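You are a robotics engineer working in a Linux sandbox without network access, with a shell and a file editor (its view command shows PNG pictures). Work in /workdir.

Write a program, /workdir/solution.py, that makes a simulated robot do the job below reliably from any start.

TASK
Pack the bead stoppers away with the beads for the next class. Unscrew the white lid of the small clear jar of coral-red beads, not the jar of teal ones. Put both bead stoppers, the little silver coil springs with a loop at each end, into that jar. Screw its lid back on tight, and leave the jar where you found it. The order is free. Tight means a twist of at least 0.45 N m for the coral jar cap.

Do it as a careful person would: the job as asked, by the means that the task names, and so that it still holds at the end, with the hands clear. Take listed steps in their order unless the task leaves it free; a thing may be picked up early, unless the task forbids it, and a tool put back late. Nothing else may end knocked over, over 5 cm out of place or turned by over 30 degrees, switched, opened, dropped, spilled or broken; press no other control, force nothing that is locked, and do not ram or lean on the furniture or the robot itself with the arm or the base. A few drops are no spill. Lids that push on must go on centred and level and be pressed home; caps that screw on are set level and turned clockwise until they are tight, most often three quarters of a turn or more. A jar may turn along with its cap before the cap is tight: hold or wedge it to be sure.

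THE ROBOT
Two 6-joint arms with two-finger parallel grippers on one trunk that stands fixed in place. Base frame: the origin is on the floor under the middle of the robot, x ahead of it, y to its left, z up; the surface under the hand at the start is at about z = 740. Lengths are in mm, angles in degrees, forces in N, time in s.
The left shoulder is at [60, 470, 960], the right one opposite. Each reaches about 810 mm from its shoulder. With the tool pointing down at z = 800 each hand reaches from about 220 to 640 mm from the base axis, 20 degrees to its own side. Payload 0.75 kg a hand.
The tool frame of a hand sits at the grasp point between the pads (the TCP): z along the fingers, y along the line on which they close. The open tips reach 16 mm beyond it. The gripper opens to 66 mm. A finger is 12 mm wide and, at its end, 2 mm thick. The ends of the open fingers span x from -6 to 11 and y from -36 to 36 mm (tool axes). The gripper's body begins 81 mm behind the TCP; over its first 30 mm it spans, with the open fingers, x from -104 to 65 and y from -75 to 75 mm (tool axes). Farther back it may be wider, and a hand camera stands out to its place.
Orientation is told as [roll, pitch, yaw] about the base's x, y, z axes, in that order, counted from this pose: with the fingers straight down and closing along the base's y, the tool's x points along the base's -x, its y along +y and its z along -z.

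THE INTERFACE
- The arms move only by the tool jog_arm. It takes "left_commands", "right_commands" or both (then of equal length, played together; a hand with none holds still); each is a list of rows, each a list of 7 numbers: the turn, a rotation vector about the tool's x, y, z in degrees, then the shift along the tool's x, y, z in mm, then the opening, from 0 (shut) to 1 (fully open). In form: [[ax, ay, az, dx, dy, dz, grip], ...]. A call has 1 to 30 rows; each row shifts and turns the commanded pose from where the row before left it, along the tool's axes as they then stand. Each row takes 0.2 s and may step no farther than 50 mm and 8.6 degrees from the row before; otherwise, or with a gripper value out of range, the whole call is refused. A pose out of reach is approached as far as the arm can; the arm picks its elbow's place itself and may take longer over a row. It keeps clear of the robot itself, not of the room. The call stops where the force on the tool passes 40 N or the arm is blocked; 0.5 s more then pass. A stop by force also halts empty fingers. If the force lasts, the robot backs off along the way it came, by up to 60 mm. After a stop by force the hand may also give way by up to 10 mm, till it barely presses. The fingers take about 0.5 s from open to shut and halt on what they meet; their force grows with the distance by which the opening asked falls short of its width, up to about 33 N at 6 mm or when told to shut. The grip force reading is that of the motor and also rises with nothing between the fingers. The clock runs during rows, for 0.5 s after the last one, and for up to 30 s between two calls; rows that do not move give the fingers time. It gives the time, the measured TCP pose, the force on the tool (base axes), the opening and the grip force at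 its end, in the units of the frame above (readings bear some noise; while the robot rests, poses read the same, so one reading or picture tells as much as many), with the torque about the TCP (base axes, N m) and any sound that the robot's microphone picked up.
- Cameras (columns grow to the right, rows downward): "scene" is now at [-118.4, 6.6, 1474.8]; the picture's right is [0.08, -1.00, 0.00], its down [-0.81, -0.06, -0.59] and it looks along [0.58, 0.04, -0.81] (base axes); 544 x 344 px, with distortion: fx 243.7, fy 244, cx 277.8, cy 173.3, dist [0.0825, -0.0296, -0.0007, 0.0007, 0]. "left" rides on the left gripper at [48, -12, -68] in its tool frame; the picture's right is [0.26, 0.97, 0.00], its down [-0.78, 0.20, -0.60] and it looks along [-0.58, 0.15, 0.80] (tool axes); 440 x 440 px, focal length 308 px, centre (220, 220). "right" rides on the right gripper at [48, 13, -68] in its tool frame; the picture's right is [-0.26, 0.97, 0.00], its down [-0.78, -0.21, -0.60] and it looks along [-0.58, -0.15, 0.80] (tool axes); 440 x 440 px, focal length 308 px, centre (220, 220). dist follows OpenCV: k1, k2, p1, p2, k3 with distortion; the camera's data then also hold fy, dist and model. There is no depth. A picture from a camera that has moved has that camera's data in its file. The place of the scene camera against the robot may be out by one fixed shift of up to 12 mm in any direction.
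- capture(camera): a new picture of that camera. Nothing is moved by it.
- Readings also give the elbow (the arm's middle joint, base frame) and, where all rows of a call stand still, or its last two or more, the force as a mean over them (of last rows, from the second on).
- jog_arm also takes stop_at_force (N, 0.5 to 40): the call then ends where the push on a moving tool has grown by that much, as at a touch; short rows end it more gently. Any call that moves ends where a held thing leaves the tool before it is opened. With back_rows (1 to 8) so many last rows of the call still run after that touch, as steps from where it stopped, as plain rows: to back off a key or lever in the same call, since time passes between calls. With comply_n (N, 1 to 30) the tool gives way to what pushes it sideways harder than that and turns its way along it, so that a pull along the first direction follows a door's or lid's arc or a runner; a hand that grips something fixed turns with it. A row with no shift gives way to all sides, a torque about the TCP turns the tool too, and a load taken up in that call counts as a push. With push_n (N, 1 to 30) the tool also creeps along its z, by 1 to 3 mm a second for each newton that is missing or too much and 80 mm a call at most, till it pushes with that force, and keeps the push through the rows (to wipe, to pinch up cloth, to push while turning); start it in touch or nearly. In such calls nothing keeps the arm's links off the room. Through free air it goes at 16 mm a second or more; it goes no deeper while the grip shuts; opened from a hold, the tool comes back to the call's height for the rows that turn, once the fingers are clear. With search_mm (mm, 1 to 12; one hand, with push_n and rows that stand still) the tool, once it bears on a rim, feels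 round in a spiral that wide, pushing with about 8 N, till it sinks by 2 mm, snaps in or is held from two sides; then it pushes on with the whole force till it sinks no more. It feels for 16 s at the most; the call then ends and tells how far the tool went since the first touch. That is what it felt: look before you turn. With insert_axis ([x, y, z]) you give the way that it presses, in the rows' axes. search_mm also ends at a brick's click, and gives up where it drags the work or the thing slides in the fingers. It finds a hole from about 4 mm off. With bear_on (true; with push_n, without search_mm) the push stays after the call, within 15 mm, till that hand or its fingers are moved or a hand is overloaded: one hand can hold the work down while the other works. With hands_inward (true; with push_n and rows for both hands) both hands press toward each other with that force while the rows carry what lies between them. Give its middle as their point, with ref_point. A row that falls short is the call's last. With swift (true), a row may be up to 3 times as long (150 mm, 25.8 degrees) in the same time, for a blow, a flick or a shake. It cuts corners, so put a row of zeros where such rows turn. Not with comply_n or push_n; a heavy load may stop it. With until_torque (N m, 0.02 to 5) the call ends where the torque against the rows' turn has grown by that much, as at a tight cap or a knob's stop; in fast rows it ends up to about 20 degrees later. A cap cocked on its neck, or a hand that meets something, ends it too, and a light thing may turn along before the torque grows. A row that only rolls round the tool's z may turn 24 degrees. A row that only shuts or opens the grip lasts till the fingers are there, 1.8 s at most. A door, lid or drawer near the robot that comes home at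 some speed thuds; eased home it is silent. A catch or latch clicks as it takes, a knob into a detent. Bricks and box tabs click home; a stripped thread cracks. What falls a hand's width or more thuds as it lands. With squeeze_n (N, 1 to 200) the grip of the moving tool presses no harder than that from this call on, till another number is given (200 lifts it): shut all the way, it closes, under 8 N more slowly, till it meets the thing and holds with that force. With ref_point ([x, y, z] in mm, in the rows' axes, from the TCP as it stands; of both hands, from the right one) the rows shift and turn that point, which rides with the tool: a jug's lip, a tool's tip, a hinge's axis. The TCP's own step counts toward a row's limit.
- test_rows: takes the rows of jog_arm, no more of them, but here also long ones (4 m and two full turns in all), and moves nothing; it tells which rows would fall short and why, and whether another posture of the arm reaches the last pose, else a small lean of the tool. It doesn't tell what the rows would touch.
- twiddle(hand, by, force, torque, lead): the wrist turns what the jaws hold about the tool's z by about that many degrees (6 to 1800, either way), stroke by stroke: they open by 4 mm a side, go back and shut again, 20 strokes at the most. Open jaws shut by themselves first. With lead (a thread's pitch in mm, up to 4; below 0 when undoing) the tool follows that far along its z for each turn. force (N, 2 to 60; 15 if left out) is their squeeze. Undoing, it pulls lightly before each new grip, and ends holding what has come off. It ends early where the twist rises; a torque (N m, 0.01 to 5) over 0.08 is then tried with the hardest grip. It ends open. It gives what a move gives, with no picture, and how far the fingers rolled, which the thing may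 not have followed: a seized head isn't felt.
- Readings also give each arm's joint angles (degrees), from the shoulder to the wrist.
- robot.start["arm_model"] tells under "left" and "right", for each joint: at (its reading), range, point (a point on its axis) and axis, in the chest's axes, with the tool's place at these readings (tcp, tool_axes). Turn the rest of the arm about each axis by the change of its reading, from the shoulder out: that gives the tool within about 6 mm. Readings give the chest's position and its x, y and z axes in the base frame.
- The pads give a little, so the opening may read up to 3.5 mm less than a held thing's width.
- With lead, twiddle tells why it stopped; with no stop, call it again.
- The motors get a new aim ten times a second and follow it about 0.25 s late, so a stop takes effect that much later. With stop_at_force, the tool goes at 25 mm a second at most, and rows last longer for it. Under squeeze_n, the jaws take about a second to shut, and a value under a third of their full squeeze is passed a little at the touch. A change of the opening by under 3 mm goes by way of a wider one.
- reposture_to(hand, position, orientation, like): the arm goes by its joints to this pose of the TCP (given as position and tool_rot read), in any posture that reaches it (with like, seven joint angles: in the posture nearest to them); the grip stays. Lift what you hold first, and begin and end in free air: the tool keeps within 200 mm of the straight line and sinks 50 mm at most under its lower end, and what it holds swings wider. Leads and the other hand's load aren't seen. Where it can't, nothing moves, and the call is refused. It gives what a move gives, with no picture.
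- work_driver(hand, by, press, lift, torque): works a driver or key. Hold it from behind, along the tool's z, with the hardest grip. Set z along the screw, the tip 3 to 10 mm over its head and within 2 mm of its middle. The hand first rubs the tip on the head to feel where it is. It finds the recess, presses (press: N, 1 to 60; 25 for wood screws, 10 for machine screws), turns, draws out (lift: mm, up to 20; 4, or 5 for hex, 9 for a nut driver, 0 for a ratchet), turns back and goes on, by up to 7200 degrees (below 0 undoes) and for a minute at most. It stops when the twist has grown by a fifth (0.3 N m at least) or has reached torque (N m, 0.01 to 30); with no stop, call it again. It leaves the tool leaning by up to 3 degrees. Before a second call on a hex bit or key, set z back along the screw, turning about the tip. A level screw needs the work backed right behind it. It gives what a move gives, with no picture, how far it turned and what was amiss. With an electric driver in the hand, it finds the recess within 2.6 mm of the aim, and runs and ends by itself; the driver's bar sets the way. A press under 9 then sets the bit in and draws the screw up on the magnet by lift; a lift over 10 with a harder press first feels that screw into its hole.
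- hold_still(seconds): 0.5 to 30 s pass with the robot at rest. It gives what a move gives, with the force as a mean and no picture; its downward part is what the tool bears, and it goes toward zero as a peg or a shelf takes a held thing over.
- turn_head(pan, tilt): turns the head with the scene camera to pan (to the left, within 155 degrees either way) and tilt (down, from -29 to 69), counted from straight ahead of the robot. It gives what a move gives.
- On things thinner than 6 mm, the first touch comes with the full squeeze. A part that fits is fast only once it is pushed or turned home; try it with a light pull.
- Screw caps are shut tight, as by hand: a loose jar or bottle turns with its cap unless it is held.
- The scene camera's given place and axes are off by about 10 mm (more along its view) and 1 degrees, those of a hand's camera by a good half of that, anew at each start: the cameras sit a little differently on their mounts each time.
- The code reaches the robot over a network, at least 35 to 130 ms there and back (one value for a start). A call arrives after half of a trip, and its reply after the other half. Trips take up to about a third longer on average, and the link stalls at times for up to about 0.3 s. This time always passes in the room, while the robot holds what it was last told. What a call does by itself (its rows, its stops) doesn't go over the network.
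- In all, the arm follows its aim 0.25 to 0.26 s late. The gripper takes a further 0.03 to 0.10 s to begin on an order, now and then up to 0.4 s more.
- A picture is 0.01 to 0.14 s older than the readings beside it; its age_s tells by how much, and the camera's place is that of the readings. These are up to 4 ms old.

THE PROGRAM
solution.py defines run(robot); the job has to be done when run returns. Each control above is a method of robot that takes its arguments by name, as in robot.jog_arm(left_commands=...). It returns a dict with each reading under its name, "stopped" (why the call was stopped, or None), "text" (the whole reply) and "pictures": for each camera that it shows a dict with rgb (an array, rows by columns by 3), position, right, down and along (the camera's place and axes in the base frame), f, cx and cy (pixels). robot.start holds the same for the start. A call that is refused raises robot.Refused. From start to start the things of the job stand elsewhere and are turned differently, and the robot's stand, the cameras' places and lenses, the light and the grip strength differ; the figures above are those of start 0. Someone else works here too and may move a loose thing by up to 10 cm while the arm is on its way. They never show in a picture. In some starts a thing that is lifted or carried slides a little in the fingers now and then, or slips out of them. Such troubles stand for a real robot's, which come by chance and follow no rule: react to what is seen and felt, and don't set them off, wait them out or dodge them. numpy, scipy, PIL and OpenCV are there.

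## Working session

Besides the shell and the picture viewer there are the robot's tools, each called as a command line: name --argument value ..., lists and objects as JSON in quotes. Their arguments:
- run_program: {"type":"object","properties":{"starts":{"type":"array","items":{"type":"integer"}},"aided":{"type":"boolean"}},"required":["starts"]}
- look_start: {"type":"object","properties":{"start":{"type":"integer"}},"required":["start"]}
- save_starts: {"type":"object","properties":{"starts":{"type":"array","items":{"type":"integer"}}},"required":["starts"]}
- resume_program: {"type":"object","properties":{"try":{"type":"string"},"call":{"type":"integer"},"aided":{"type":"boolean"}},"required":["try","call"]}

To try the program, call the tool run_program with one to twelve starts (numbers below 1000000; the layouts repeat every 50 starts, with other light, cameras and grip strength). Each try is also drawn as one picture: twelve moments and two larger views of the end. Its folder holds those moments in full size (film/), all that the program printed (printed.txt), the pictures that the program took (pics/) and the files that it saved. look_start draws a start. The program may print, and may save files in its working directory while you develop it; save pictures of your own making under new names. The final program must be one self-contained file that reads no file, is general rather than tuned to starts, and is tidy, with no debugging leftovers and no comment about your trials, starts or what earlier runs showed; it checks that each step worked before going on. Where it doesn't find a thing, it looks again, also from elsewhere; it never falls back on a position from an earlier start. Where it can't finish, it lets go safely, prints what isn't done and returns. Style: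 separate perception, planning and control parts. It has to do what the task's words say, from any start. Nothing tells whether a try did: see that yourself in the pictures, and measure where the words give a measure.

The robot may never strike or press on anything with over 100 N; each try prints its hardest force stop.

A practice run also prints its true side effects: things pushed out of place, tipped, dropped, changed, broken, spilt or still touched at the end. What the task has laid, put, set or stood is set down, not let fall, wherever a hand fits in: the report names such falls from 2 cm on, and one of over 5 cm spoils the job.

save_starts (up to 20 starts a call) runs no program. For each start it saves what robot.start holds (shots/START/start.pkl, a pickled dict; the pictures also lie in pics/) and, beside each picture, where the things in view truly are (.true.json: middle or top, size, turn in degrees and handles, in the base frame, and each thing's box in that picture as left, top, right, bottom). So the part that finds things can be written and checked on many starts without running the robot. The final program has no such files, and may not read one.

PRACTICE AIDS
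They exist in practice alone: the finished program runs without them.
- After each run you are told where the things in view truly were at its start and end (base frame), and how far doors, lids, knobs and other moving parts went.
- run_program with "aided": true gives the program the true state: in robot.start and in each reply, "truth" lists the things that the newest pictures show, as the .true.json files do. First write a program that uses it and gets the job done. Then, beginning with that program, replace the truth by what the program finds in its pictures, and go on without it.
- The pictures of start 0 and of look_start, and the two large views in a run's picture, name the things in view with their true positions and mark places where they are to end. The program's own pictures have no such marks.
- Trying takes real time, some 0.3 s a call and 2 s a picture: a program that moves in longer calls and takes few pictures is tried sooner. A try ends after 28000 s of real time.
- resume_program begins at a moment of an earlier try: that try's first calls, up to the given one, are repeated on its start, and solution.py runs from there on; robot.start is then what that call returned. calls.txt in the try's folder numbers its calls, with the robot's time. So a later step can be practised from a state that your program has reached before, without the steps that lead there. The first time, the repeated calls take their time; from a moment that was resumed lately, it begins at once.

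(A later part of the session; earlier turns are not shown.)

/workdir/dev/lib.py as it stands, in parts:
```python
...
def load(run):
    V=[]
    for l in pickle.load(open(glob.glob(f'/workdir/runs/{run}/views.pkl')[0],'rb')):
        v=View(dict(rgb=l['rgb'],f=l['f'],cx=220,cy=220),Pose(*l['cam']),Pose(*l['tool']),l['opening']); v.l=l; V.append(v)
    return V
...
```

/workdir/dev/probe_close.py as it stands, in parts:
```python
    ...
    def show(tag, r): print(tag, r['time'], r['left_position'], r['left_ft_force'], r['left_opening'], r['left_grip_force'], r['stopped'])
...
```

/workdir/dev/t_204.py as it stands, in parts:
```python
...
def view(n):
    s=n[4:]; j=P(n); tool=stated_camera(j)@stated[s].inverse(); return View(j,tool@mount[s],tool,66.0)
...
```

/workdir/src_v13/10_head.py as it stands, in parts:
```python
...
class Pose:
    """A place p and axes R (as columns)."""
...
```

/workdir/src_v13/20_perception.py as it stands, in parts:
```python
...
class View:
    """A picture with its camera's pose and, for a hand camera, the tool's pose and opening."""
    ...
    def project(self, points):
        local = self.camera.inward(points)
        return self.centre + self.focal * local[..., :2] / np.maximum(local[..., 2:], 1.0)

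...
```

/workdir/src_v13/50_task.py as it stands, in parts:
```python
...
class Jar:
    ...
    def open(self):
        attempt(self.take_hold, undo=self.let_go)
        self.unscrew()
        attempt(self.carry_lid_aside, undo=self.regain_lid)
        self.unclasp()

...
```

View /workdir/pics/m.png

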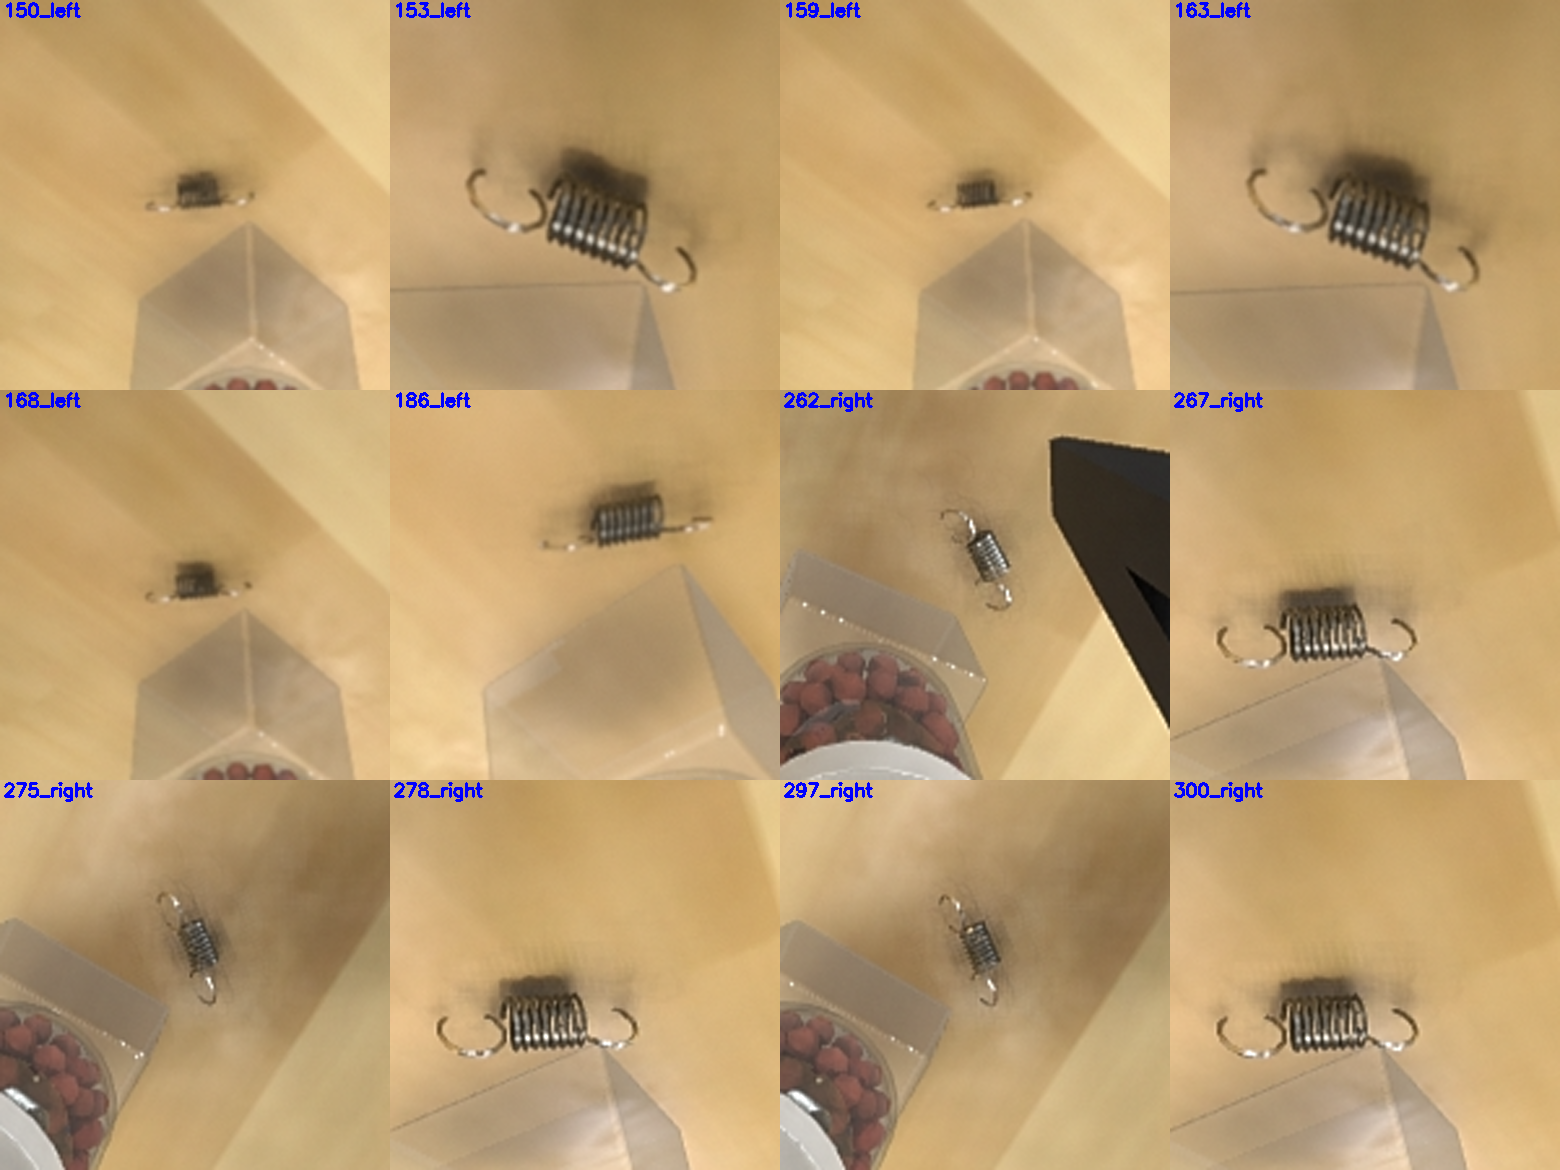

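```bash
cd /workdir/dev && cat t_drop.py | head -40; cat > t_wind.py <<'E'
from t_204 import *
cv2.setNumThreads(1)
C=pickle.load(open('trk.pkl','rb'))
def mk(l): return View(dict(rgb=l['rgb'],f=l['f'],cx=220,cy=220),Pose(*l['cam']),Pose(*l['tool']),l['opening'])
def top(v,c,hw=22,pitch=0.2):
    steps=np.arange(-hw,hw+pitch/2,pitch); P=c+np.stack([*np.meshgrid(steps,steps),np.zeros((len(steps),)*2)],-1)
    return cv2.remap(v.rgb,v.project(P).astype(np.float32),None,cv2.INTER_CUBIC).clip(0,255).astype(np.uint8)
if __name__=='__main__':
    ims=[top(view(n),np.array(c)) for n,c in (('153_left',(405,-124,745.)),('163_left',(405,-124,745.)),('267_right',(410,-137,745.)),('278_right',(410,-137,745.)))]
    rng=np.random.default_rng(1)
    for k in (0,1,2):
        for i in rng.choice([i for i,c in enumerate(C) if c['k']==k],12 if k==0 else 8,False): ims.append(top(mk(C[i]['l']),C[i]['c']))
    show(ims,8)
E
python3 t_wind.py
```

```text
import pickle,glob,os,numpy as np,sys
np.set_printoptions(suppress=True,precision=0,linewidth=200)
n=0;ops=[]
for d in sorted(glob.glob('/workdir/runs/0*_start*')):
    run=os.path.basename(d)
    if run<sys.argv[1] or not os.path.exists(d+'/calls.pkl'): continue
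    C=pickle.load(open(d+'/calls.pkl','rb')); V=pickle.load(open(d+'/views.pkl','rb'))
    for side in ('left','right'):
      held=None
      for k,c in enumerate(C):
        r=c['reply']; rows=c['args'].get(side+'_commands'); op=r[side+'_opening']; p=np.array(r[side+'_position'])
        if rows is None: continue
        if rows[-1][6]==0 and held is None and 4.5<op<20 and p[2]<770: held=(r['time'],op,p,k); seq=[op]; path=0; last=p
        elif held:
            path+=np.linalg.norm(p-last); last=p
            if abs(op-seq[-1])>1: seq.append(op)
            if rows[-1][6]>0: ops.append((held[1],0,seq[-2] if len(seq)>1 else seq[0])); held=None
            elif op<3:
                after=[v for v in V if v['time']>r['time']][:3]
                st=[np.array(t['centre']) for v in after[:1] for t in v['truth'] or [] if 'stopper' in t['name']]
                print(run,side[0],f"t{r['time']:.0f} +{r['time']-held[0]:.1f}s call+{k-held[3]} rows{len(rows)} {str(r['stopped'])[:18]} seq{seq} path{path:.0f} at{p} picked{held[2]} then{st}")
                ops.append((held[1],1,seq[-2])); held=None
ops=np.array(ops)
for lo,hi in ((4,9.5),(9.5,13),(13,20)):
    m=(ops[:,0]>lo)&(ops[:,0]<=hi); print(lo,hi,m.sum(),ops[m,1].sum())
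```

View /workdir/pics/m.png

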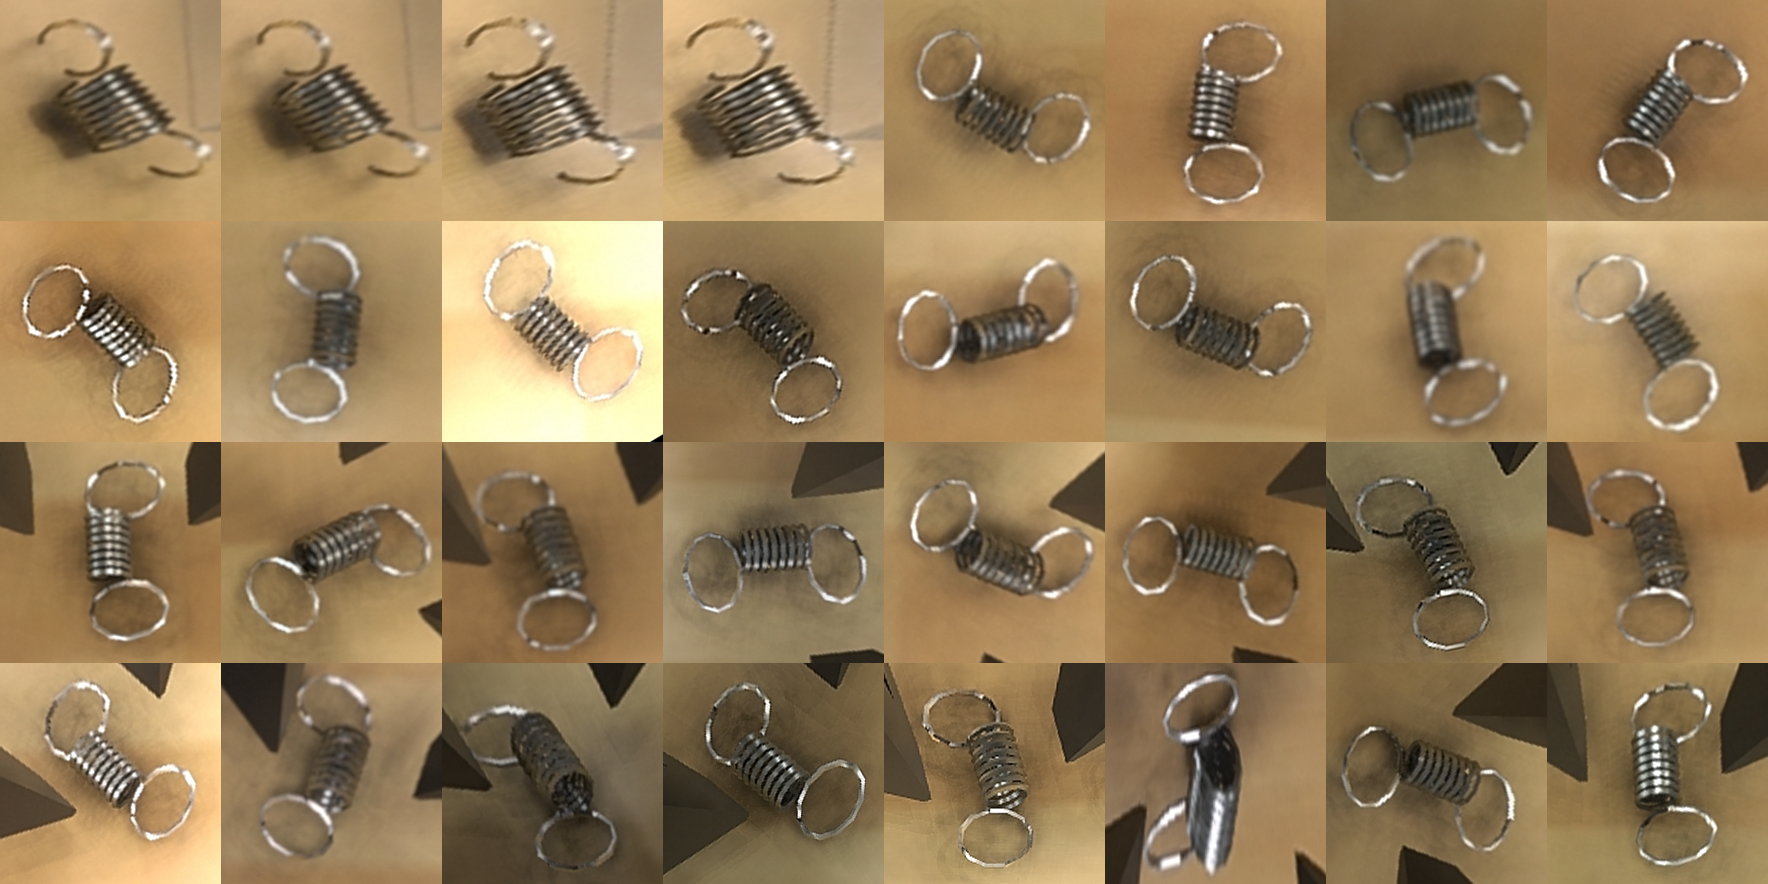

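```bash
cd /workdir && md5sum solution.py final_v13.py && ls && wc -l src/* && cat src/25_stoppers.py
```

```text
fa735b6a2fe4ce9a253b95bb42809b3c  solution.py
fa735b6a2fe4ce9a253b95bb42809b3c  final_v13.py
__pycache__
build.sh
dev
final_v10.py
final_v11.py
final_v12.py
final_v13.py
final_v7.py
final_v8.py
final_v9.py
lay.py
pics
runs
shots
solution.py
src
src_v1
src_v10
src_v11
src_v12
src_v13
src_v2
src_v3
src_v4
src_v5
src_v6
src_v7
src_v8
src_v9
start0
  190 src/10_head.py
  355 src/20_perception.py
  117 src/25_stoppers.py
  182 src/30_planning.py
  272 src/40_control.py
  718 src/50_task.py
 1834 total


# --- The stoppers ----------------------------------------------------------------------------------------------------

class Stopper:
    """The middle of a stopper's coil, the bearing of its axis and how well the picture fits a stopper."""

    def __init__(self, centre, heading, score):
        self.centre, self.heading, self.score = np.array(centre, float), heading, score


def stopper_filters(heading, pitch, size, upward=None):
    """Filters at pitch mm a pixel: for each half of the coil, for each loop and for the bare table around them.

    For a stopper that stands on edge, upward is the shift in the picture that one mm of height makes.
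    """
    half = int(25 * size / pitch)
    axes = turn(UP * heading)[:2, :2]
    spots = np.stack(np.mgrid[-half:half + 1, -half:half + 1][::-1], -1) * pitch / size @ axes
    along, across = spots[..., 0], spots[..., 1]
    loop_way = np.array([0.0, 1.0]) if upward is None else upward @ axes

    def mean_over(weight):
        return (weight / weight.sum()).astype(np.float32)

    def soft(distance):
        return np.clip(0.5 - distance / pitch, 0, 1)

    off_coil = np.maximum(np.abs(along) - COIL_LENGTH / 2, np.abs(across) - COIL_RADIUS)
    beside_coil = mean_over(soft(np.abs(off_coil - 2.6) - 1.6))
    around = (off_coil > 4) & (np.hypot(along / 25, (across - 2) / 18) < 1)
    coils, loops = [], []
    for end in (-1, 1):
        c, s, _ = ring(1.0, 72).T
        wire = np.c_[end * LOOP_ALONG + LOOP_RADII[0] * c, LOOP_ACROSS + LOOP_RADII[1] * s] @ [[1.0, 0.0], loop_way]
        off_wire = np.minimum(cKDTree(wire).query(spots, distance_upper_bound=5)[0], 5)
        beyond = (off_coil > 1.5) & (end * along > 0)
        coils.append(mean_over(soft(off_coil + 0.4) * soft(-end * along)) - beside_coil)
        loops.append(mean_over(np.exp(-(off_wire / 0.9) ** 2) * beyond) -
                     mean_over(soft(np.abs(off_wire - 2.8) - 0.9) * beyond))
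        around &= off_wire > 3
    return coils, loops, mean_over(around)


class TopView:
    """A square of a level plane as seen from above: how dark and how metallic each spot is against the wood."""

    def __init__(self, view, centre, half_width, pitch):
        steps = np.arange(-half_width, half_width + pitch / 2, pitch)
        self.points = centre + np.stack([*np.meshgrid(steps, steps), np.zeros((len(steps),) * 2)], -1)
        self.pitch, self.upward = pitch, (centre - view.camera.p)[:2] / (view.camera.p[2] - centre[2])
        pixels = view.project(self.points).astype(np.float32)
        clear = cv2.remap(view.clear_mask(2).astype(np.uint8), pixels, None, cv2.INTER_NEAREST) > 0
        clear &= view.camera.inward(self.points)[..., 2] > 30
        rgb = cv2.remap(view.rgb, pixels, None, cv2.INTER_LINEAR, borderMode=cv2.BORDER_REPLICATE)
        rgb[~clear] = np.median(rgb[clear], 0) if clear.any() else 0
        wood = cv2.medianBlur(rgb.astype(np.uint8), 2 * int(14 / pitch) + 1).astype(np.float32) + 5
        ratio = (rgb + 5) / wood
        self.dark = np.clip(1 - ratio[..., 0], -0.1, 0.7) * clear
        self.metal = np.clip(ratio[..., 2] - ratio[..., 0], -0.05, 0.4) * clear
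        self.clutter = np.where(clear, np.clip(np.abs(self.dark) + np.abs(self.metal) - 0.08, 0, 0.4), 0.2)
        self.on_wood = clear & (wood[..., 0] > 1.08 * wood[..., 2])

    def score(self, heading, size=1.0, on_edge=False, alone=False):
        """How well each spot fits a stopper at that heading; with alone, one that has bare table all around it."""
        coils, loops, around = stopper_filters(heading, self.pitch, size, self.upward if on_edge else None)
        coil = np.minimum(*[cv2.filter2D(self.dark + 0.7 * self.metal, -1, half) for half in coils])
        loop = np.minimum(*[cv2.filter2D(self.metal, -1, wire) for wire in loops])
        score = np.sqrt(np.clip(coil, 0, None) * np.clip(loop + 0.01, 0, None))
        return (score - 1.5 * cv2.filter2D(self.clutter, -1, around) if alone else score) * self.on_wood


def find_stoppers(view, centre, half_width, least_score, alone=True):
    """The stoppers that lie in a square about centre, at its height; the clearest first."""
    top = TopView(view, centre, half_width + 25, 1.0 if half_width > 70 else 0.6)
    headings = np.arange(0, 360, 15)
    scores = np.array([top.score(heading, alone=alone) for heading in headings])
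    best, found = scores.max(0) * (np.abs(top.points - centre).max(2) <= half_width), []
    while best.max() > least_score:
        spot = np.unravel_index(best.argmax(), best.shape)
        found.append(Stopper(top.points[spot], headings[scores[(slice(None), *spot)].argmax()], best[spot]))
        best[np.linalg.norm(top.points - top.points[spot], axis=2) < 11] = 0
    return found


def track_stopper(view, guess, spread):
    """The stopper near the guess in a close picture, with its distance taken from its size; None if it isn't there."""
    found = find_stoppers(view, guess.centre, spread, 0.08, alone=False)
    if not found:
        return None
    turned = np.abs(wrapped(np.array([stopper.heading for stopper in found]) - guess.heading, 180))
    rough = found[int(np.argmax([stopper.score for stopper in found] * (2 - np.minimum(turned, 30) / 30)))]
    top = TopView(view, rough.centre, 34, 0.4)
    near = np.linalg.norm(top.points - rough.centre, axis=2) < 5

    def fit(heading, size, on_edge):
        score = top.score(heading, size, on_edge) * near
        return score.max(), heading, size, on_edge, np.unravel_index(score.argmax(), score.shape)

    nearer = [fit(heading, 1.1, False) for heading in range(0, 360, 15)]
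    standing = [fit(heading, 1.0, True) for heading in range(0, 180, 15)]
    best = max(fit(rough.heading, 1.0, False), *nearer, *standing)
    for sizes, turns in ((np.arange(0.88, 1.13, 0.04), (-9, 0, 9)), (np.arange(0.97, 1.035, 0.01), (-3, 0, 3))):
        _, heading, size, on_edge, _ = best
        best = max(fit(heading + a, size * b, on_edge) for a in turns for b in sizes)
    score, heading, size, _, spot = best
    z = np.clip(view.camera.p[2] + (guess.centre[2] - view.camera.p[2]) / size, TABLE_Z + COIL_RADIUS, TABLE_Z + 25)
    return Stopper(view.at_height(view.project(top.points[spot]), z), heading, score) if score > 0.11 else None


def find_bare_spot(view, centre, half_width):
    """The point of a square about centre that has the most bare table around it and is near the centre."""
    top = TopView(view, centre, half_width + 40, 2.0)
    clutter = cv2.blur(np.where(top.on_wood, top.clutter, 0.4).astype(np.float32), (41, 41))
    cost = clutter + 1e-4 * np.linalg.norm(top.points - centre, axis=2)
    cost[np.abs(top.points - centre).max(2) > half_width] = np.inf
    return top.points[np.unravel_index(cost.argmin(), cost.shape)]
```

```bash
cd /workdir && cat src/50_task.py
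```

```text
# ---------------------------------------------------------------------------------------------------------------------
# The job
# ---------------------------------------------------------------------------------------------------------------------

STOPPER_COUNT = 2
THREAD_PITCH, THREAD_TURN = 3.5, 255.0
SEATED_HEIGHT = 3.5                     # of a lid that rests on the neck, over its place when closed
TIGHT_TORQUE, TORQUE_MARGIN = 0.45, 0.15        # the margin is for the wrist's friction, which grows with the load
SNUG_TORQUE, AIMED_TORQUE = 0.3, 0.76
EDGE_ON_AREA, PLAIN_AREA = 50.0, 150.0  # square mm that a stopper in the jar covers: at the least, and beyond doubt


class LostSight(Failure):
    """A thing is not where it was last seen."""


class Mark:
    """The middle of the closed lid as an arm finds it in one posture, with the hand's lean there."""

    def __init__(self, arm, centre):
        self.arm, self.centre, self.lean = arm, centre, arm.lean

    def recall(self, drift=0.0):
        self.arm.lean = self.lean
        return self.centre + drift


def see_lid(arm, guess, spread):
    """The lid near the guess; if it doesn't show, the hand backs off a little and looks again."""
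    lid = find_lid(arm.look(), guess, spread)
    if lid is None:
        lid = find_lid(arm.look(), guess, spread + 15, tilt_spread=8)
    if lid is None and not arm.holding:
        arm.move(arm.pose.advanced(-15), step=8)
        lid = find_lid(arm.look(), guess, spread + 15)
    if lid is None:
        raise LostSight(f"the {arm.side} camera doesn't find the lid")
    return lid


def count_near(point, places):
    return sum(np.linalg.norm(point - place) < 30 for place in places)


def attempt(step, undo, times=3):
    """Run step; where it loses sight of something, undo it and start it afresh."""
    for times_left in reversed(range(times)):
        try:
            return step()
        except LostSight:
            undo()
            if not times_left:
                raise


class Jar:
    """Finding, holding, opening and closing the jar."""

    def __init__(self, rig, left, right):
        self.rig, self.left, self.right = rig, left, right
        self.front = self.side = self.mouth = self.top = None       # marks for the four postures at the jar
        self.front_pose = self.release_pitch = None                 # the left hand's stand-off; its slant at the mouth
        self.seat = None                                            # the closed lid, in the holding left hand's frame
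        self.seat_over_beads = None                                 # the way from the beads to there
        self.home = None                                            # where the right hand first found the lid
        self.drift = np.zeros(3)                                    # how far the jar has moved since it was marked
        self.lid_state = "untouched"

    @property
    def centre(self):
        return self.top.centre + self.drift

    # --- Finding it --------------------------------------------------------------------------------------------------

    def guesses(self):
        """Places where the lid may be: where it was, then by the head's camera, then by a sweep of the left hand."""
        def within_reach(view):
            places = [place + UP * BEADS_UNDER_LID for place, _ in coral_patches(view, LID_Z - BEADS_UNDER_LID)]
            return [place for place in places if np.linalg.norm(place - left.kinematics.shoulder) < 850 and
                    np.linalg.norm(place - right.kinematics.shoulder) < 700]

        left, right = self.left, self.right
        if self.home is not None:
            yield self.home
        yield from within_reach(self.rig.scene_view())
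        for pan in (-20, 10):
            self.rig.call("turn_head", pan=pan, tilt=55)
            yield from within_reach(self.rig.scene_view())
        for point in plan_survey((330, 470), (-200, 0, 200), LID_Z, left.pose.p):
            right.stand_aside(point)
            view = left.look_at(point, 300)
            yield from within_reach(view) if view else []

    def find(self):
        """Find coral beads under a white lid with the left camera; gives roughly the lid's middle."""
        for guess in self.guesses():
            self.right.stand_aside(guess)
            view = self.left.look_at(guess - UP * 20, 230)
            beads = view and locate_beads(view, guess - UP * BEADS_UNDER_LID, 150)
            if beads is not None and is_white(view, Lid(beads + UP * BEADS_UNDER_LID)):
                return beads + UP * BEADS_UNDER_LID
        raise Failure("the jar of coral beads wasn't found")

    def mark_front(self, guess):
        """Note where the jar is for the stand-off from which the left camera will watch it."""
        left = self.left
        self.front_pose = plan_view(left.kinematics, left.mount, guess - UP * 30, 200)
        if self.front_pose is None:
            raise Failure("the jar is out of the left hand's reach")
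        left.swing(self.front_pose)
        left.settle(self.front_pose, 3)
        beads = locate_beads(left.look(), guess - UP * BEADS_UNDER_LID, 60)
        if beads is None:
            raise LostSight("the left camera doesn't find the jar")
        self.front, self.drift = Mark(left, beads + UP * BEADS_UNDER_LID), np.zeros(3)

    def mark_mouth(self, centre):
        """While the lid is on and easy to see, note where the jar is for the posture that will fill it. Where the lid
        doesn't stand out from what lies behind it, look from higher or lower."""
        left, places = self.left, list(IN_SIGHT)
        self.release_pitch = plan_release_pitch(left.kinematics, centre)
        for _ in range(7):
            left.swing(Pose.placing(places[0], centre, left.lean @ facing(left.kinematics, centre, self.release_pitch)))
            lid = find_lid(left.look(), Lid(centre), (6, 30, 2.5), tilt_spread=2)
            if lid is None:
                places.append(places.pop(0))
                continue
            expected, centre = centre, left.level_by(lid).centre
            if np.linalg.norm(centre - expected) < 5:
                self.mouth = Mark(left, centre)
                left.swing(self.front_pose)
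                return
        left.swing(self.front_pose)
        raise LostSight("the left camera gets no clear view of the lid")

    def inspect(self):
        """See from the front where the open jar stands now; gives that view and where the beads are in it."""
        left = self.left
        expected = self.front.recall(self.drift) - UP * BEADS_UNDER_LID
        for _ in range(3):
            pose = self.front_pose.shifted(self.drift)
            left.swing(pose)
            left.settle(pose, 2.5)
            view = left.look()
            beads = locate_beads(view, expected, 130)
            if beads is not None:
                surprise = np.linalg.norm(beads - expected)
                self.drift, expected = self.drift + beads - expected, beads
                if surprise < 8:
                    return view, beads
        raise Failure("the open jar is no longer in sight")

    # --- The left hand on the jar ------------------------------------------------------------------------------------

    def go_beside(self, centre):
        """Bring the left hand level with the jar, short of it; gives the lid as seen from there."""
        left = self.left
        grip = plan_jar_grip(left.kinematics, centre)
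        left.swing(grip.advanced(-115).shifted(UP * 25))
        left.settle(grip.advanced(-80), 4)
        guess = nearest_beads(left.look(), centre - UP * BEADS_UNDER_LID) + UP * BEADS_UNDER_LID
        if np.linalg.norm(guess - centre) > 100:
            raise LostSight("the jar isn't in front of the left hand")
        left.settle(plan_jar_grip(left.kinematics, guess).advanced(-75), 8)
        return left.level_by(see_lid(left, Lid(guess), 25))

    def hold_closed(self, centre):
        left = self.left
        lid = self.go_beside(centre)
        for back, within in ((24, 2.0), (0, 1.5)):
            left.settle(plan_jar_grip(left.kinematics, lid.centre).advanced(-back), within, step=12)
            lid = left.level_by(see_lid(left, lid, 7))
        self.clasp(lid.centre)
        self.seat = see_lid(left, lid, 5).seen_from(left.pose)
        self.side = Mark(left, left.pose.outward(self.seat.centre))
        beads = locate_beads_beside(left.look(), self.side.centre - UP * BEADS_UNDER_LID)
        self.seat_over_beads = None if beads is None else self.side.centre - beads

    def hold_open(self):
        left = self.left
        self.inspect()
        centre = self.side.recall(self.drift)
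        grip = plan_jar_grip(left.kinematics, centre)
        left.swing(grip.advanced(-115).shifted(UP * 25))
        for back, within in ((65, 4.0), (24, 1.5)):
            left.settle(grip.advanced(-back), within)
        centre = self.centre_by_beads(centre)
        self.clasp(centre)
        self.note_seat(centre)

    def centre_by_beads(self, guess):
        """The middle of the closed lid, going by the beads before the left hand; the guess if they don't tell."""
        if self.seat_over_beads is None:
            return guess
        beads = locate_beads_beside(self.left.look(), guess - self.seat_over_beads)
        return guess if beads is None else beads + self.seat_over_beads

    def note_seat(self, guess):
        """Note how high and how deep the jar lies in the left hand; sideways the fingers centre it."""
        centre = self.left.pose.inward(self.centre_by_beads(guess))
        self.seat = Lid([centre[0], self.seat.centre[1], centre[2]], self.seat.axis)

    def clasp(self, centre):
        left = self.left
        grip = plan_jar_grip(left.kinematics, centre)
        left.settle(grip, 1.3, step=8)
        if np.linalg.norm((left.pose.p - grip.p) * [1, 1, 0.6]) > 5:
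            raise LostSight("the left hand doesn't get round the jar")
        left.set_grip(0)
        if abs(left.opening - 2 * JAR_RADIUS) > 7:
            raise LostSight("the left hand missed the jar")

    def unclasp(self):
        """If the left hand is beside the jar, open it and draw it back."""
        left = self.left
        held = left.pose
        if held.p[2] < LID_Z and held.R[2, 2] > -0.4:
            left.set_grip(FULL_OPENING)
            left.move(held.advanced(-65), step=12)
            left.move(held.advanced(-115).shifted(UP * 50))

    # --- The right hand on the lid -----------------------------------------------------------------------------------

    def grip_lid(self, lid, roll):
        """Take the lid from above, with the wrist at that roll."""
        right = self.right
        if np.linalg.norm(right.pose.p - lid.centre) > 60:
            right.swing(Pose(lid.centre + UP * 70, facing(right.kinematics, lid.centre, 90)))
            lid = right.level_by(see_lid(right, lid, 35))
        right.roll(roll - right.joints[5], pace=20)
        for _ in range(3):
            right.settle(plan_lid_grip(right.pose, lid).advanced(-24), 2.0, step=10)
            lid = see_lid(right, lid, 10)
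            grip = plan_lid_grip(right.pose, lid)
            right.settle(grip.advanced(-18), 1.2, step=5)
            right.move(grip, step=4, pressing=True)
            if right.pose.p[2] < grip.p[2] + 7:
                break
        else:
            raise LostSight("the right fingers land on top of the lid")
        lid = see_lid(right, lid, 6)
        right.settle(plan_lid_grip(right.pose, lid), 1.2)
        right.set_grip(0)
        if abs(right.opening - 2 * LID_RADIUS) > 5:
            raise LostSight("the right hand missed the lid")
        return lid

    def let_go_of_lid(self, height):
        self.right.set_grip(FULL_OPENING)
        self.right.move(self.right.pose.advanced(-height), step=8)

    def regrip_lid(self, roll):
        lid = LID_IN_HAND.carried_by(self.right.pose)
        self.let_go_of_lid(20)
        attempt(lambda: self.grip_lid(lid, roll), undo=lambda: self.let_go_of_lid(20))

    def check_lid_held(self):
        if not self.right.holding:
            raise LostSight("the lid has slipped out of the right hand")

    def lid_in_hand(self):
        """The held lid in the right hand's frame."""
        right = self.right
        self.check_lid_held()
        lid = find_lid(right.look(), LID_IN_HAND.carried_by(right.pose), 12, tilt_spread=10)
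        return lid.seen_from(right.pose) if lid else LID_IN_HAND

    def find_fallen_lid(self):
        """Look for the lid on the jar, then on the table under the right hand's way."""
        right, (x, y, _) = self.right, self.centre
        survey = plan_survey((x - 60, x + 80), (y - 130, y - 270, y - 410), TABLE_Z + LID_HEIGHT / 2, right.pose.p)
        for point in [self.centre, *survey]:
            view = right.look_at(point, 250)
            lid = view and find_lid(view, Lid(point), (100, 100, 10), least_support=0.86)
            if lid:
                return lid
        raise Failure("the lid has slipped out of the right hand and wasn't found again")

    def regain_lid(self):
        """Take up the lid that has slipped out of the right hand, while the left one holds the jar."""
        right = self.right
        right.rise()
        right.set_grip(FULL_OPENING)
        lid = self.find_fallen_lid()
        on_jar = lid.centre[2] > LID_Z - 25
        if not on_jar and not can_take_lid(right.kinematics, lid.centre, self.centre):
            raise Failure("the lid has fallen where the right hand can't get at it")
        attempt(lambda: self.grip_lid(lid, -ROLL_RANGE if on_jar else 0), undo=lambda: self.let_go_of_lid(65))
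        if on_jar:
            self.unscrew()
        right.rise()

    def lid_over_seat(self, height):
        """The place at that height over the closed lid's, and the held lid: as the left camera sees it, or else by the
        right hand's reckoning."""
        seat = self.seat.carried_by(self.left.pose)
        goal = Lid(seat.centre + seat.axis * height, seat.axis)
        for spread, tilt_spread in ((12, 3), (22, 7)):
            lid = find_lid(self.left.look(), goal, spread, tilt_spread, least_support=0.68)
            if lid:
                return goal, lid
        lid = self.lid_in_hand().carried_by(self.right.pose)
        return goal, Lid(seat.centre + lid.centre - self.centre, lid.axis)

    def lid_lies_at(self, height, within):
        goal, lid = self.lid_over_seat(height)
        return abs(lid.centre[2] - goal.centre[2]) < within and angle_between(lid.axis, goal.axis) < 4

    def shift(self, shift):
        """Set the closed jar, which the right hand holds by its lid, down a little to one side."""
        right = self.right
        start = right.pose
        right.settle(start.shifted(UP * 5), 2, step=3)
        right.settle(start.shifted(UP * 5 + shift), 1.5, step=5)
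        right.move(start.shifted(shift - UP * 2), step=2, pressing=True)

    # --- Opening -----------------------------------------------------------------------------------------------------
< truncated lines 320-409 >
...eft or np.linalg.norm(miss[:2]) < 0.9 and angle_between(lid.axis, goal.axis) < 1.5:
                return miss
            target = Lid(right.pose.outward(in_hand.centre) + miss, goal.axis)
            right.settle(plan_lid_grip(right.pose, target, Lid(in_hand.centre, right.pose.R.T @ lid.axis)), 0.9, step=5)

    def lower_lid(self, miss, search_width):
        """Lower the lined-up lid, feeling round if it lands on the rim; tells whether it sits on the neck."""
        right = self.right
        right.move(right.pose.shifted(miss - UP * 11), step=2, pressing=True)
        if self.lid_lies_at(SEATED_HEIGHT, 2.0):
            return True
        self.check_lid_held()
        right.feel_round(search_width, push=7.0)
        return self.lid_lies_at(SEATED_HEIGHT, 2.0)

    def screw_on(self):
        """Turn the lid clockwise until it is tight; tells whether it went down straight."""
        right = self.right
        turned, drag = 0.0, 0.2
        while turned < 2.5 * THREAD_TURN:
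            if right.joints[5] > ROLL_RANGE - 35:
                self.regrip_lid(-ROLL_RANGE)
            start = right.joints[5]
            room, free = ROLL_RANGE - 25 - start, THREAD_TURN - 50 - turned
            if free > 10:
                stopped = right.roll(min(room, free), THREAD_PITCH, until_torque=0.35)
                drag = drag if stopped else np.clip(right.twist, 0.08, 0.3)
            else:
                stopped = right.roll(room, THREAD_PITCH, pace=3, until_torque=0.25)
            if stopped and self.tighten(SNUG_TORQUE, drag) > SNUG_TORQUE:
                if not self.lid_lies_at(0, 2.0):
                    return False
                if self.tighten(AIMED_TORQUE, drag) > TIGHT_TORQUE + TORQUE_MARGIN:
                    self.lid_state = "tight"
                    return True
                self.lid_state, turned = "shut, but not tight", turned + THREAD_TURN / 2
            turned += max(right.joints[5] - start, 10)
        return self.lid_state != "loose"

    def tighten(self, aim, drag):
        """Wind the wrist up degree by degree until the torque reaches aim or grows no more; gives the greatest torque
        beyond the wrist's own drag. The lid moves in jerks, so only the mean over three steps counts."""
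        right = self.right
        twists, peak, steps_since_peak = [0.0, 0.0], 0.0, 0
        while peak <= aim and steps_since_peak < 8 and len(twists) < 40 and right.joints[5] < ROLL_RANGE + 5:
            right.roll(1.0)
            twists.append(right.twist - drag)
            torque = np.mean(twists[-3:])
            peak, steps_since_peak = (torque, 0) if torque > peak else (peak, steps_since_peak + 1)
        return peak

    def put_home(self):
        """Let go of the closed jar, and set it back if it has strayed from where it was found."""
        right = self.right
        self.let_go_of_lid(25)
        self.unclasp()
        for _ in range(3):
            lid = see_lid(right, Lid(LID_IN_HAND.carried_by(right.pose.advanced(25)).centre), 12)
            self.drift = lid.centre - self.top.centre
            if np.linalg.norm((self.home - lid.centre)[:2]) < 5:
                break
            self.shift((self.home - self.grip_lid(lid, 0).centre) * [1, 1, 0])
            self.let_go_of_lid(25)
        self.let_go()

    def let_go(self):
        """Take both hands away from the jar."""
        if self.right.pose.p[2] < LID_Z + 50:
            self.let_go_of_lid(60)
        self.unclasp()


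class Picker:
    """One hand's work on the table: finding stoppers, picking them up and laying things down."""

    FAINT, CLEAR = 0.055, 0.075         # scores of a stopper from afar

    def __init__(self, arm, other_arm, jar, survey_xs, survey_ys):
        self.arm, self.other_arm, self.jar = arm, other_arm, jar
        self.survey_xs, self.survey_ys = np.array(survey_xs), np.array(survey_ys)
        self.hints, self.examined, self.misses, self.given_up = [], [], [], []
        self.misjudged = None           # a stopper that lay otherwise than it seemed from afar, as seen from close by

    def look_at(self, point):
        self.other_arm.stand_aside(point)
        return self.arm.look_at(point, 270)

    def note(self, view, half_width=160):
        """Keep what may be stoppers on the table as hints; gives the clear ones that are still worth a try."""
        found = find_stoppers(view, view.sighted(TABLE_Z + COIL_RADIUS), half_width, self.FAINT)
        found = [stopper for stopper in found if not count_near(stopper.centre, self.given_up)]
        for stopper in found:
            if not count_near(stopper.centre, self.hints + (self.examined if stopper.score < self.CLEAR else [])):
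                self.hints.append(stopper.centre)
        return [stopper for stopper in found if stopper.score > self.CLEAR]

    def fetch(self):
        """Look at the hinted places, then all round the jar, and pick up the first stopper that can be had; gives its
        outline in the tool frame, or None."""
        jar = self.jar.centre
        survey = plan_survey(jar[0] + self.survey_xs, jar[1] + self.survey_ys, TABLE_Z, self.arm.pose.p)
        self.examined, self.misses = [], []
        for _ in range(25):
            if not self.hints and not survey:
                break
            point = (self.hints or survey).pop(0)
            self.examined.append(point)
            view = self.look_at(point)
            found = self.note(view) if view else []
            load = self.try_for(found[0]) if found else None
            if load is not None:
                return load
        return None

    def try_for(self, stopper):
        """Pick the stopper up or else draw it nearer; gives what pick gives. If it stays on the table, it is noted for
        another try, or given up after several."""
        self.hints = [hint for hint in self.hints if not count_near(hint, [stopper.centre])]
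        if self.misjudged and count_near(self.misjudged.centre, [stopper.centre]):
            stopper, self.misjudged = self.misjudged, None
        axes = plan_pick(self.arm.kinematics, stopper, self.jar.centre)
        load = None if axes is None else self.pick(stopper, axes)
        if load is None:
            place = self.draw_nearer(stopper) if axes is None else stopper.centre
            self.misses.append(place)
            if count_near(place, self.misses) < 4:
                self.hints.insert(0, place)
            else:
                self.given_up.append(place)
        return load

    def pick(self, stopper, axes):
        """Pinch the stopper across its coil and lift it; gives its outline in the tool frame, or None."""
        arm, load = self.arm, None
        stopper = self.pinch(stopper, axes, PICK_OPENING)
        if stopper and arm.holding and arm.opening < 18:
            on_table = Pose(np.r_[arm.pose.p[:2], pick_pose(stopper, axes).p[2]], arm.pose.R)
            load = on_table.inward(stopper_points(stopper))
        elif stopper:
            arm.set_grip(PICK_OPENING)
        arm.rise(CARRY_Z)
        if load is None or not arm.holding:
            arm.rise()
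            arm.set_grip(FULL_OPENING)
            return None
        return load - [0, load[:24, 1].mean(), 0]

    def draw_nearer(self, stopper):
        """Move a stopper that can't be picked up as it lies, just above the table; gives where to look for it."""
        arm = self.arm
        plan = plan_draw(arm.kinematics, stopper.centre, self.jar.centre)
        if plan is None:
            return stopper.centre
        axes, shift = plan
        if self.pinch(stopper, axes, WIDE_OPENING) and arm.holding:
            lifted = arm.pose.shifted(UP * 9)
            arm.move(lifted, step=4)
            arm.move(lifted.shifted(shift), step=10)
            arm.touch_down(rows=7)
        place = np.r_[arm.pose.p[:2], stopper.centre[2]]
        arm.set_grip(WIDE_OPENING)
        arm.rise()
        arm.set_grip(FULL_OPENING)
        return place

    def pinch(self, stopper, axes, opening):
        """Come down to the stopper picture by picture, set the fingertips on the table and close them; gives the
        stopper as last seen, or None if it is gone or lies another way."""
        arm = self.arm
        self.other_arm.stand_aside(stopper.centre)
        arm.swing(at_travel_height(stand_off(pick_pose(stopper, axes), 60)))
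        for distance, within, spread in ((60, 4.0, 35), (26, 2.0, 10), (HOVER, 1.5, 6)):
            arm.settle(stand_off(pick_pose(stopper, axes), distance), within, step=max(12, distance / 3), tries=4)
            heading, stopper = stopper.heading, track_stopper(arm.look(), stopper, spread)
            if stopper is None or abs(wrapped(stopper.heading - heading, 180)) > 35:
                self.misjudged = stopper
                return None
            axes = turn(UP * wrapped(stopper.heading - heading, 180)) @ axes
            if arm.opening > opening + 5:
                arm.set_grip(opening)
        arm.settle(stand_off(pick_pose(stopper, axes), HOVER), 1.4, step=8, tries=4)
        arm.move(pick_pose(stopper, axes), step=4, pressing=True)
        arm.touch_down()
        arm.shut_softly()
        return stopper

    def lay_down(self, toward):
        """Lay what the hand holds on bare table beside the jar, on the side toward that point; gives the place."""
        arm, jar = self.arm, self.jar.centre
        place = np.r_[jar[:2] + 170 * unit((toward - jar)[:2]), TABLE_Z + COIL_RADIUS]
        arm.rise()
        view = self.look_at(place)
        spot = view and Stopper(find_bare_spot(view, place, 40), bearing(place - arm.kinematics.shoulder), 1.0)
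        axes = spot and plan_pick(arm.kinematics, spot, jar)
        if axes is None:
            raise Failure(f"the {arm.side} hand finds no place for what it holds")
        pose = pick_pose(spot, axes)
        arm.swing(at_travel_height(pose))
        arm.settle(pose.shifted(UP * 28), 4)
        arm.move(pose.shifted(UP * 16), step=4, pressing=True)
        arm.touch_down(rows=9)
        arm.set_grip(arm.opening + 16)
        arm.rise()
        arm.set_grip(FULL_OPENING)
        return spot.centre


class Job:
    """The whole job: the left hand packs, and the right one passes over what the left one can't pick up."""

    def __init__(self, robot):
        rig = Rig(robot)
        self.left, self.right = Arm(rig, "left"), Arm(rig, "right")
        self.jar = Jar(rig, self.left, self.right)
        self.packer = Picker(self.left, self.right, self.jar, (-70, 80), (360, 200, 40, -120))
        self.helper = Picker(self.right, self.left, self.jar, (-60, 100), (100, -60, -220))
        self.packed = 0

    def do(self):
        for arm in (self.left, self.right):
            arm.renew_aim()
            arm.calibrate_camera()
        self.packer.note(self.left.look(), half_width=220)
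        for rounds_left in reversed(range(3)):
            self.jar.open()
            more_in_reach = self.pack()
            self.jar.close()
            if self.packed == STOPPER_COUNT or not rounds_left or not (more_in_reach or self.pass_over()):
                return

    def pack(self):
        """Put stoppers into the open jar; tells whether it had to stop with some still within the left hand's reach."""
        contents = self.jar.inspect()
        for _ in range(4 * STOPPER_COUNT):
            load = self.packer.fetch()
            if load is None:
                return False
            let_go = any(self.left.holding and self.put_in(load) for _ in range(3))
            if self.left.holding:
                self.packer.hints.insert(0, self.packer.lay_down(self.left.kinematics.shoulder))
                return True
            self.left.set_grip(FULL_OPENING)
            before, contents = contents, self.jar.inspect()
            self.packed += changed_area(before, contents) > (EDGE_ON_AREA if let_go else PLAIN_AREA)
            if self.packed == STOPPER_COUNT:
                return False
        return True

    def put_in(self, load):
        """Lower the stopper into the jar's mouth and let it go there; tells whether it got that far."""
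        arm, jar = self.left, self.jar
        arm.carry_low(jar.front_pose.shifted(jar.drift), jar.centre)
        jar.inspect()
        opening = max(arm.opening + 7, 20.0)
        mouth = jar.mouth.recall(jar.drift) + UP * RIM_OVER_LID
        pose = plan_release(mouth, arm.lean @ facing(arm.kinematics, mouth, jar.release_pitch), load, opening)
        if not arm.holding or not reaches(arm.kinematics, arm.as_read(pose), stretch=0.985):
            return False
        arm.swing(pose.shifted(UP * 52))
        arm.move(pose.shifted(UP * 34), step=8)
        if arm.settle(pose.shifted(UP * 18), 2.0, step=8, tries=4):
            arm.settle(pose, 2.5, step=5, tries=4)
        arrived = arm.holding and np.linalg.norm((arm.pose.p - pose.p) * [1, 1, 0.4]) < 6
        if arrived:
            arm.set_grip(opening)
        arm.move(Pose([*arm.pose.p[:2], pose.p[2] + 35], arm.pose.R), step=8)
        return arrived

    def pass_over(self):
        """With the jar closed, lay a stopper where the left hand can have it; tells whether there was one."""
        self.left.swing_joints(self.left.rest_joints)
        self.helper.hints, self.helper.given_up = self.packer.given_up, []
        for _ in range(3):
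            if self.helper.fetch() is None:
                return False
            place = self.helper.lay_down(self.left.kinematics.shoulder)
            view = self.helper.look_at(place)
            if view and any(np.linalg.norm(found.centre - place) < 60 for found in self.helper.note(view)):
                self.packer.hints, self.packer.given_up = [place], []
                return True
        return False

    def wind_down(self):
        """Put down whatever is held and take the hands clear."""
        self.jar.unclasp()
        if self.left.holding:
            self.packer.lay_down(self.left.kinematics.shoulder)
        self.left.rise()
        if self.right.holding and (self.jar.lid_state == "off" or self.right.opening < LID_RADIUS):
            self.left.swing_joints(self.left.rest_joints)
            self.helper.lay_down(self.right.kinematics.shoulder)
        self.jar.let_go()

    def undone(self):
        """What is left of the job, in words."""
        things = [] if self.jar.lid_state == "tight" else [f"the lid is {self.jar.lid_state}"]
        if self.packed < STOPPER_COUNT:
            things.append(f"{STOPPER_COUNT - self.packed} of {STOPPER_COUNT} stoppers were not seen to go into the jar")
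        return things


def run(robot):
    job = Job(robot)
    for step in (job.do, job.wind_down):
        try:
            step()
        except Exception as trouble:                # whatever went wrong, the hands still have to let go
            print(f"Stopped: {trouble}.")
    undone = job.undone()
    print(f"Not done: {'; '.join(undone)}." if undone else "Both stoppers are in the jar and its lid is tight.")
```

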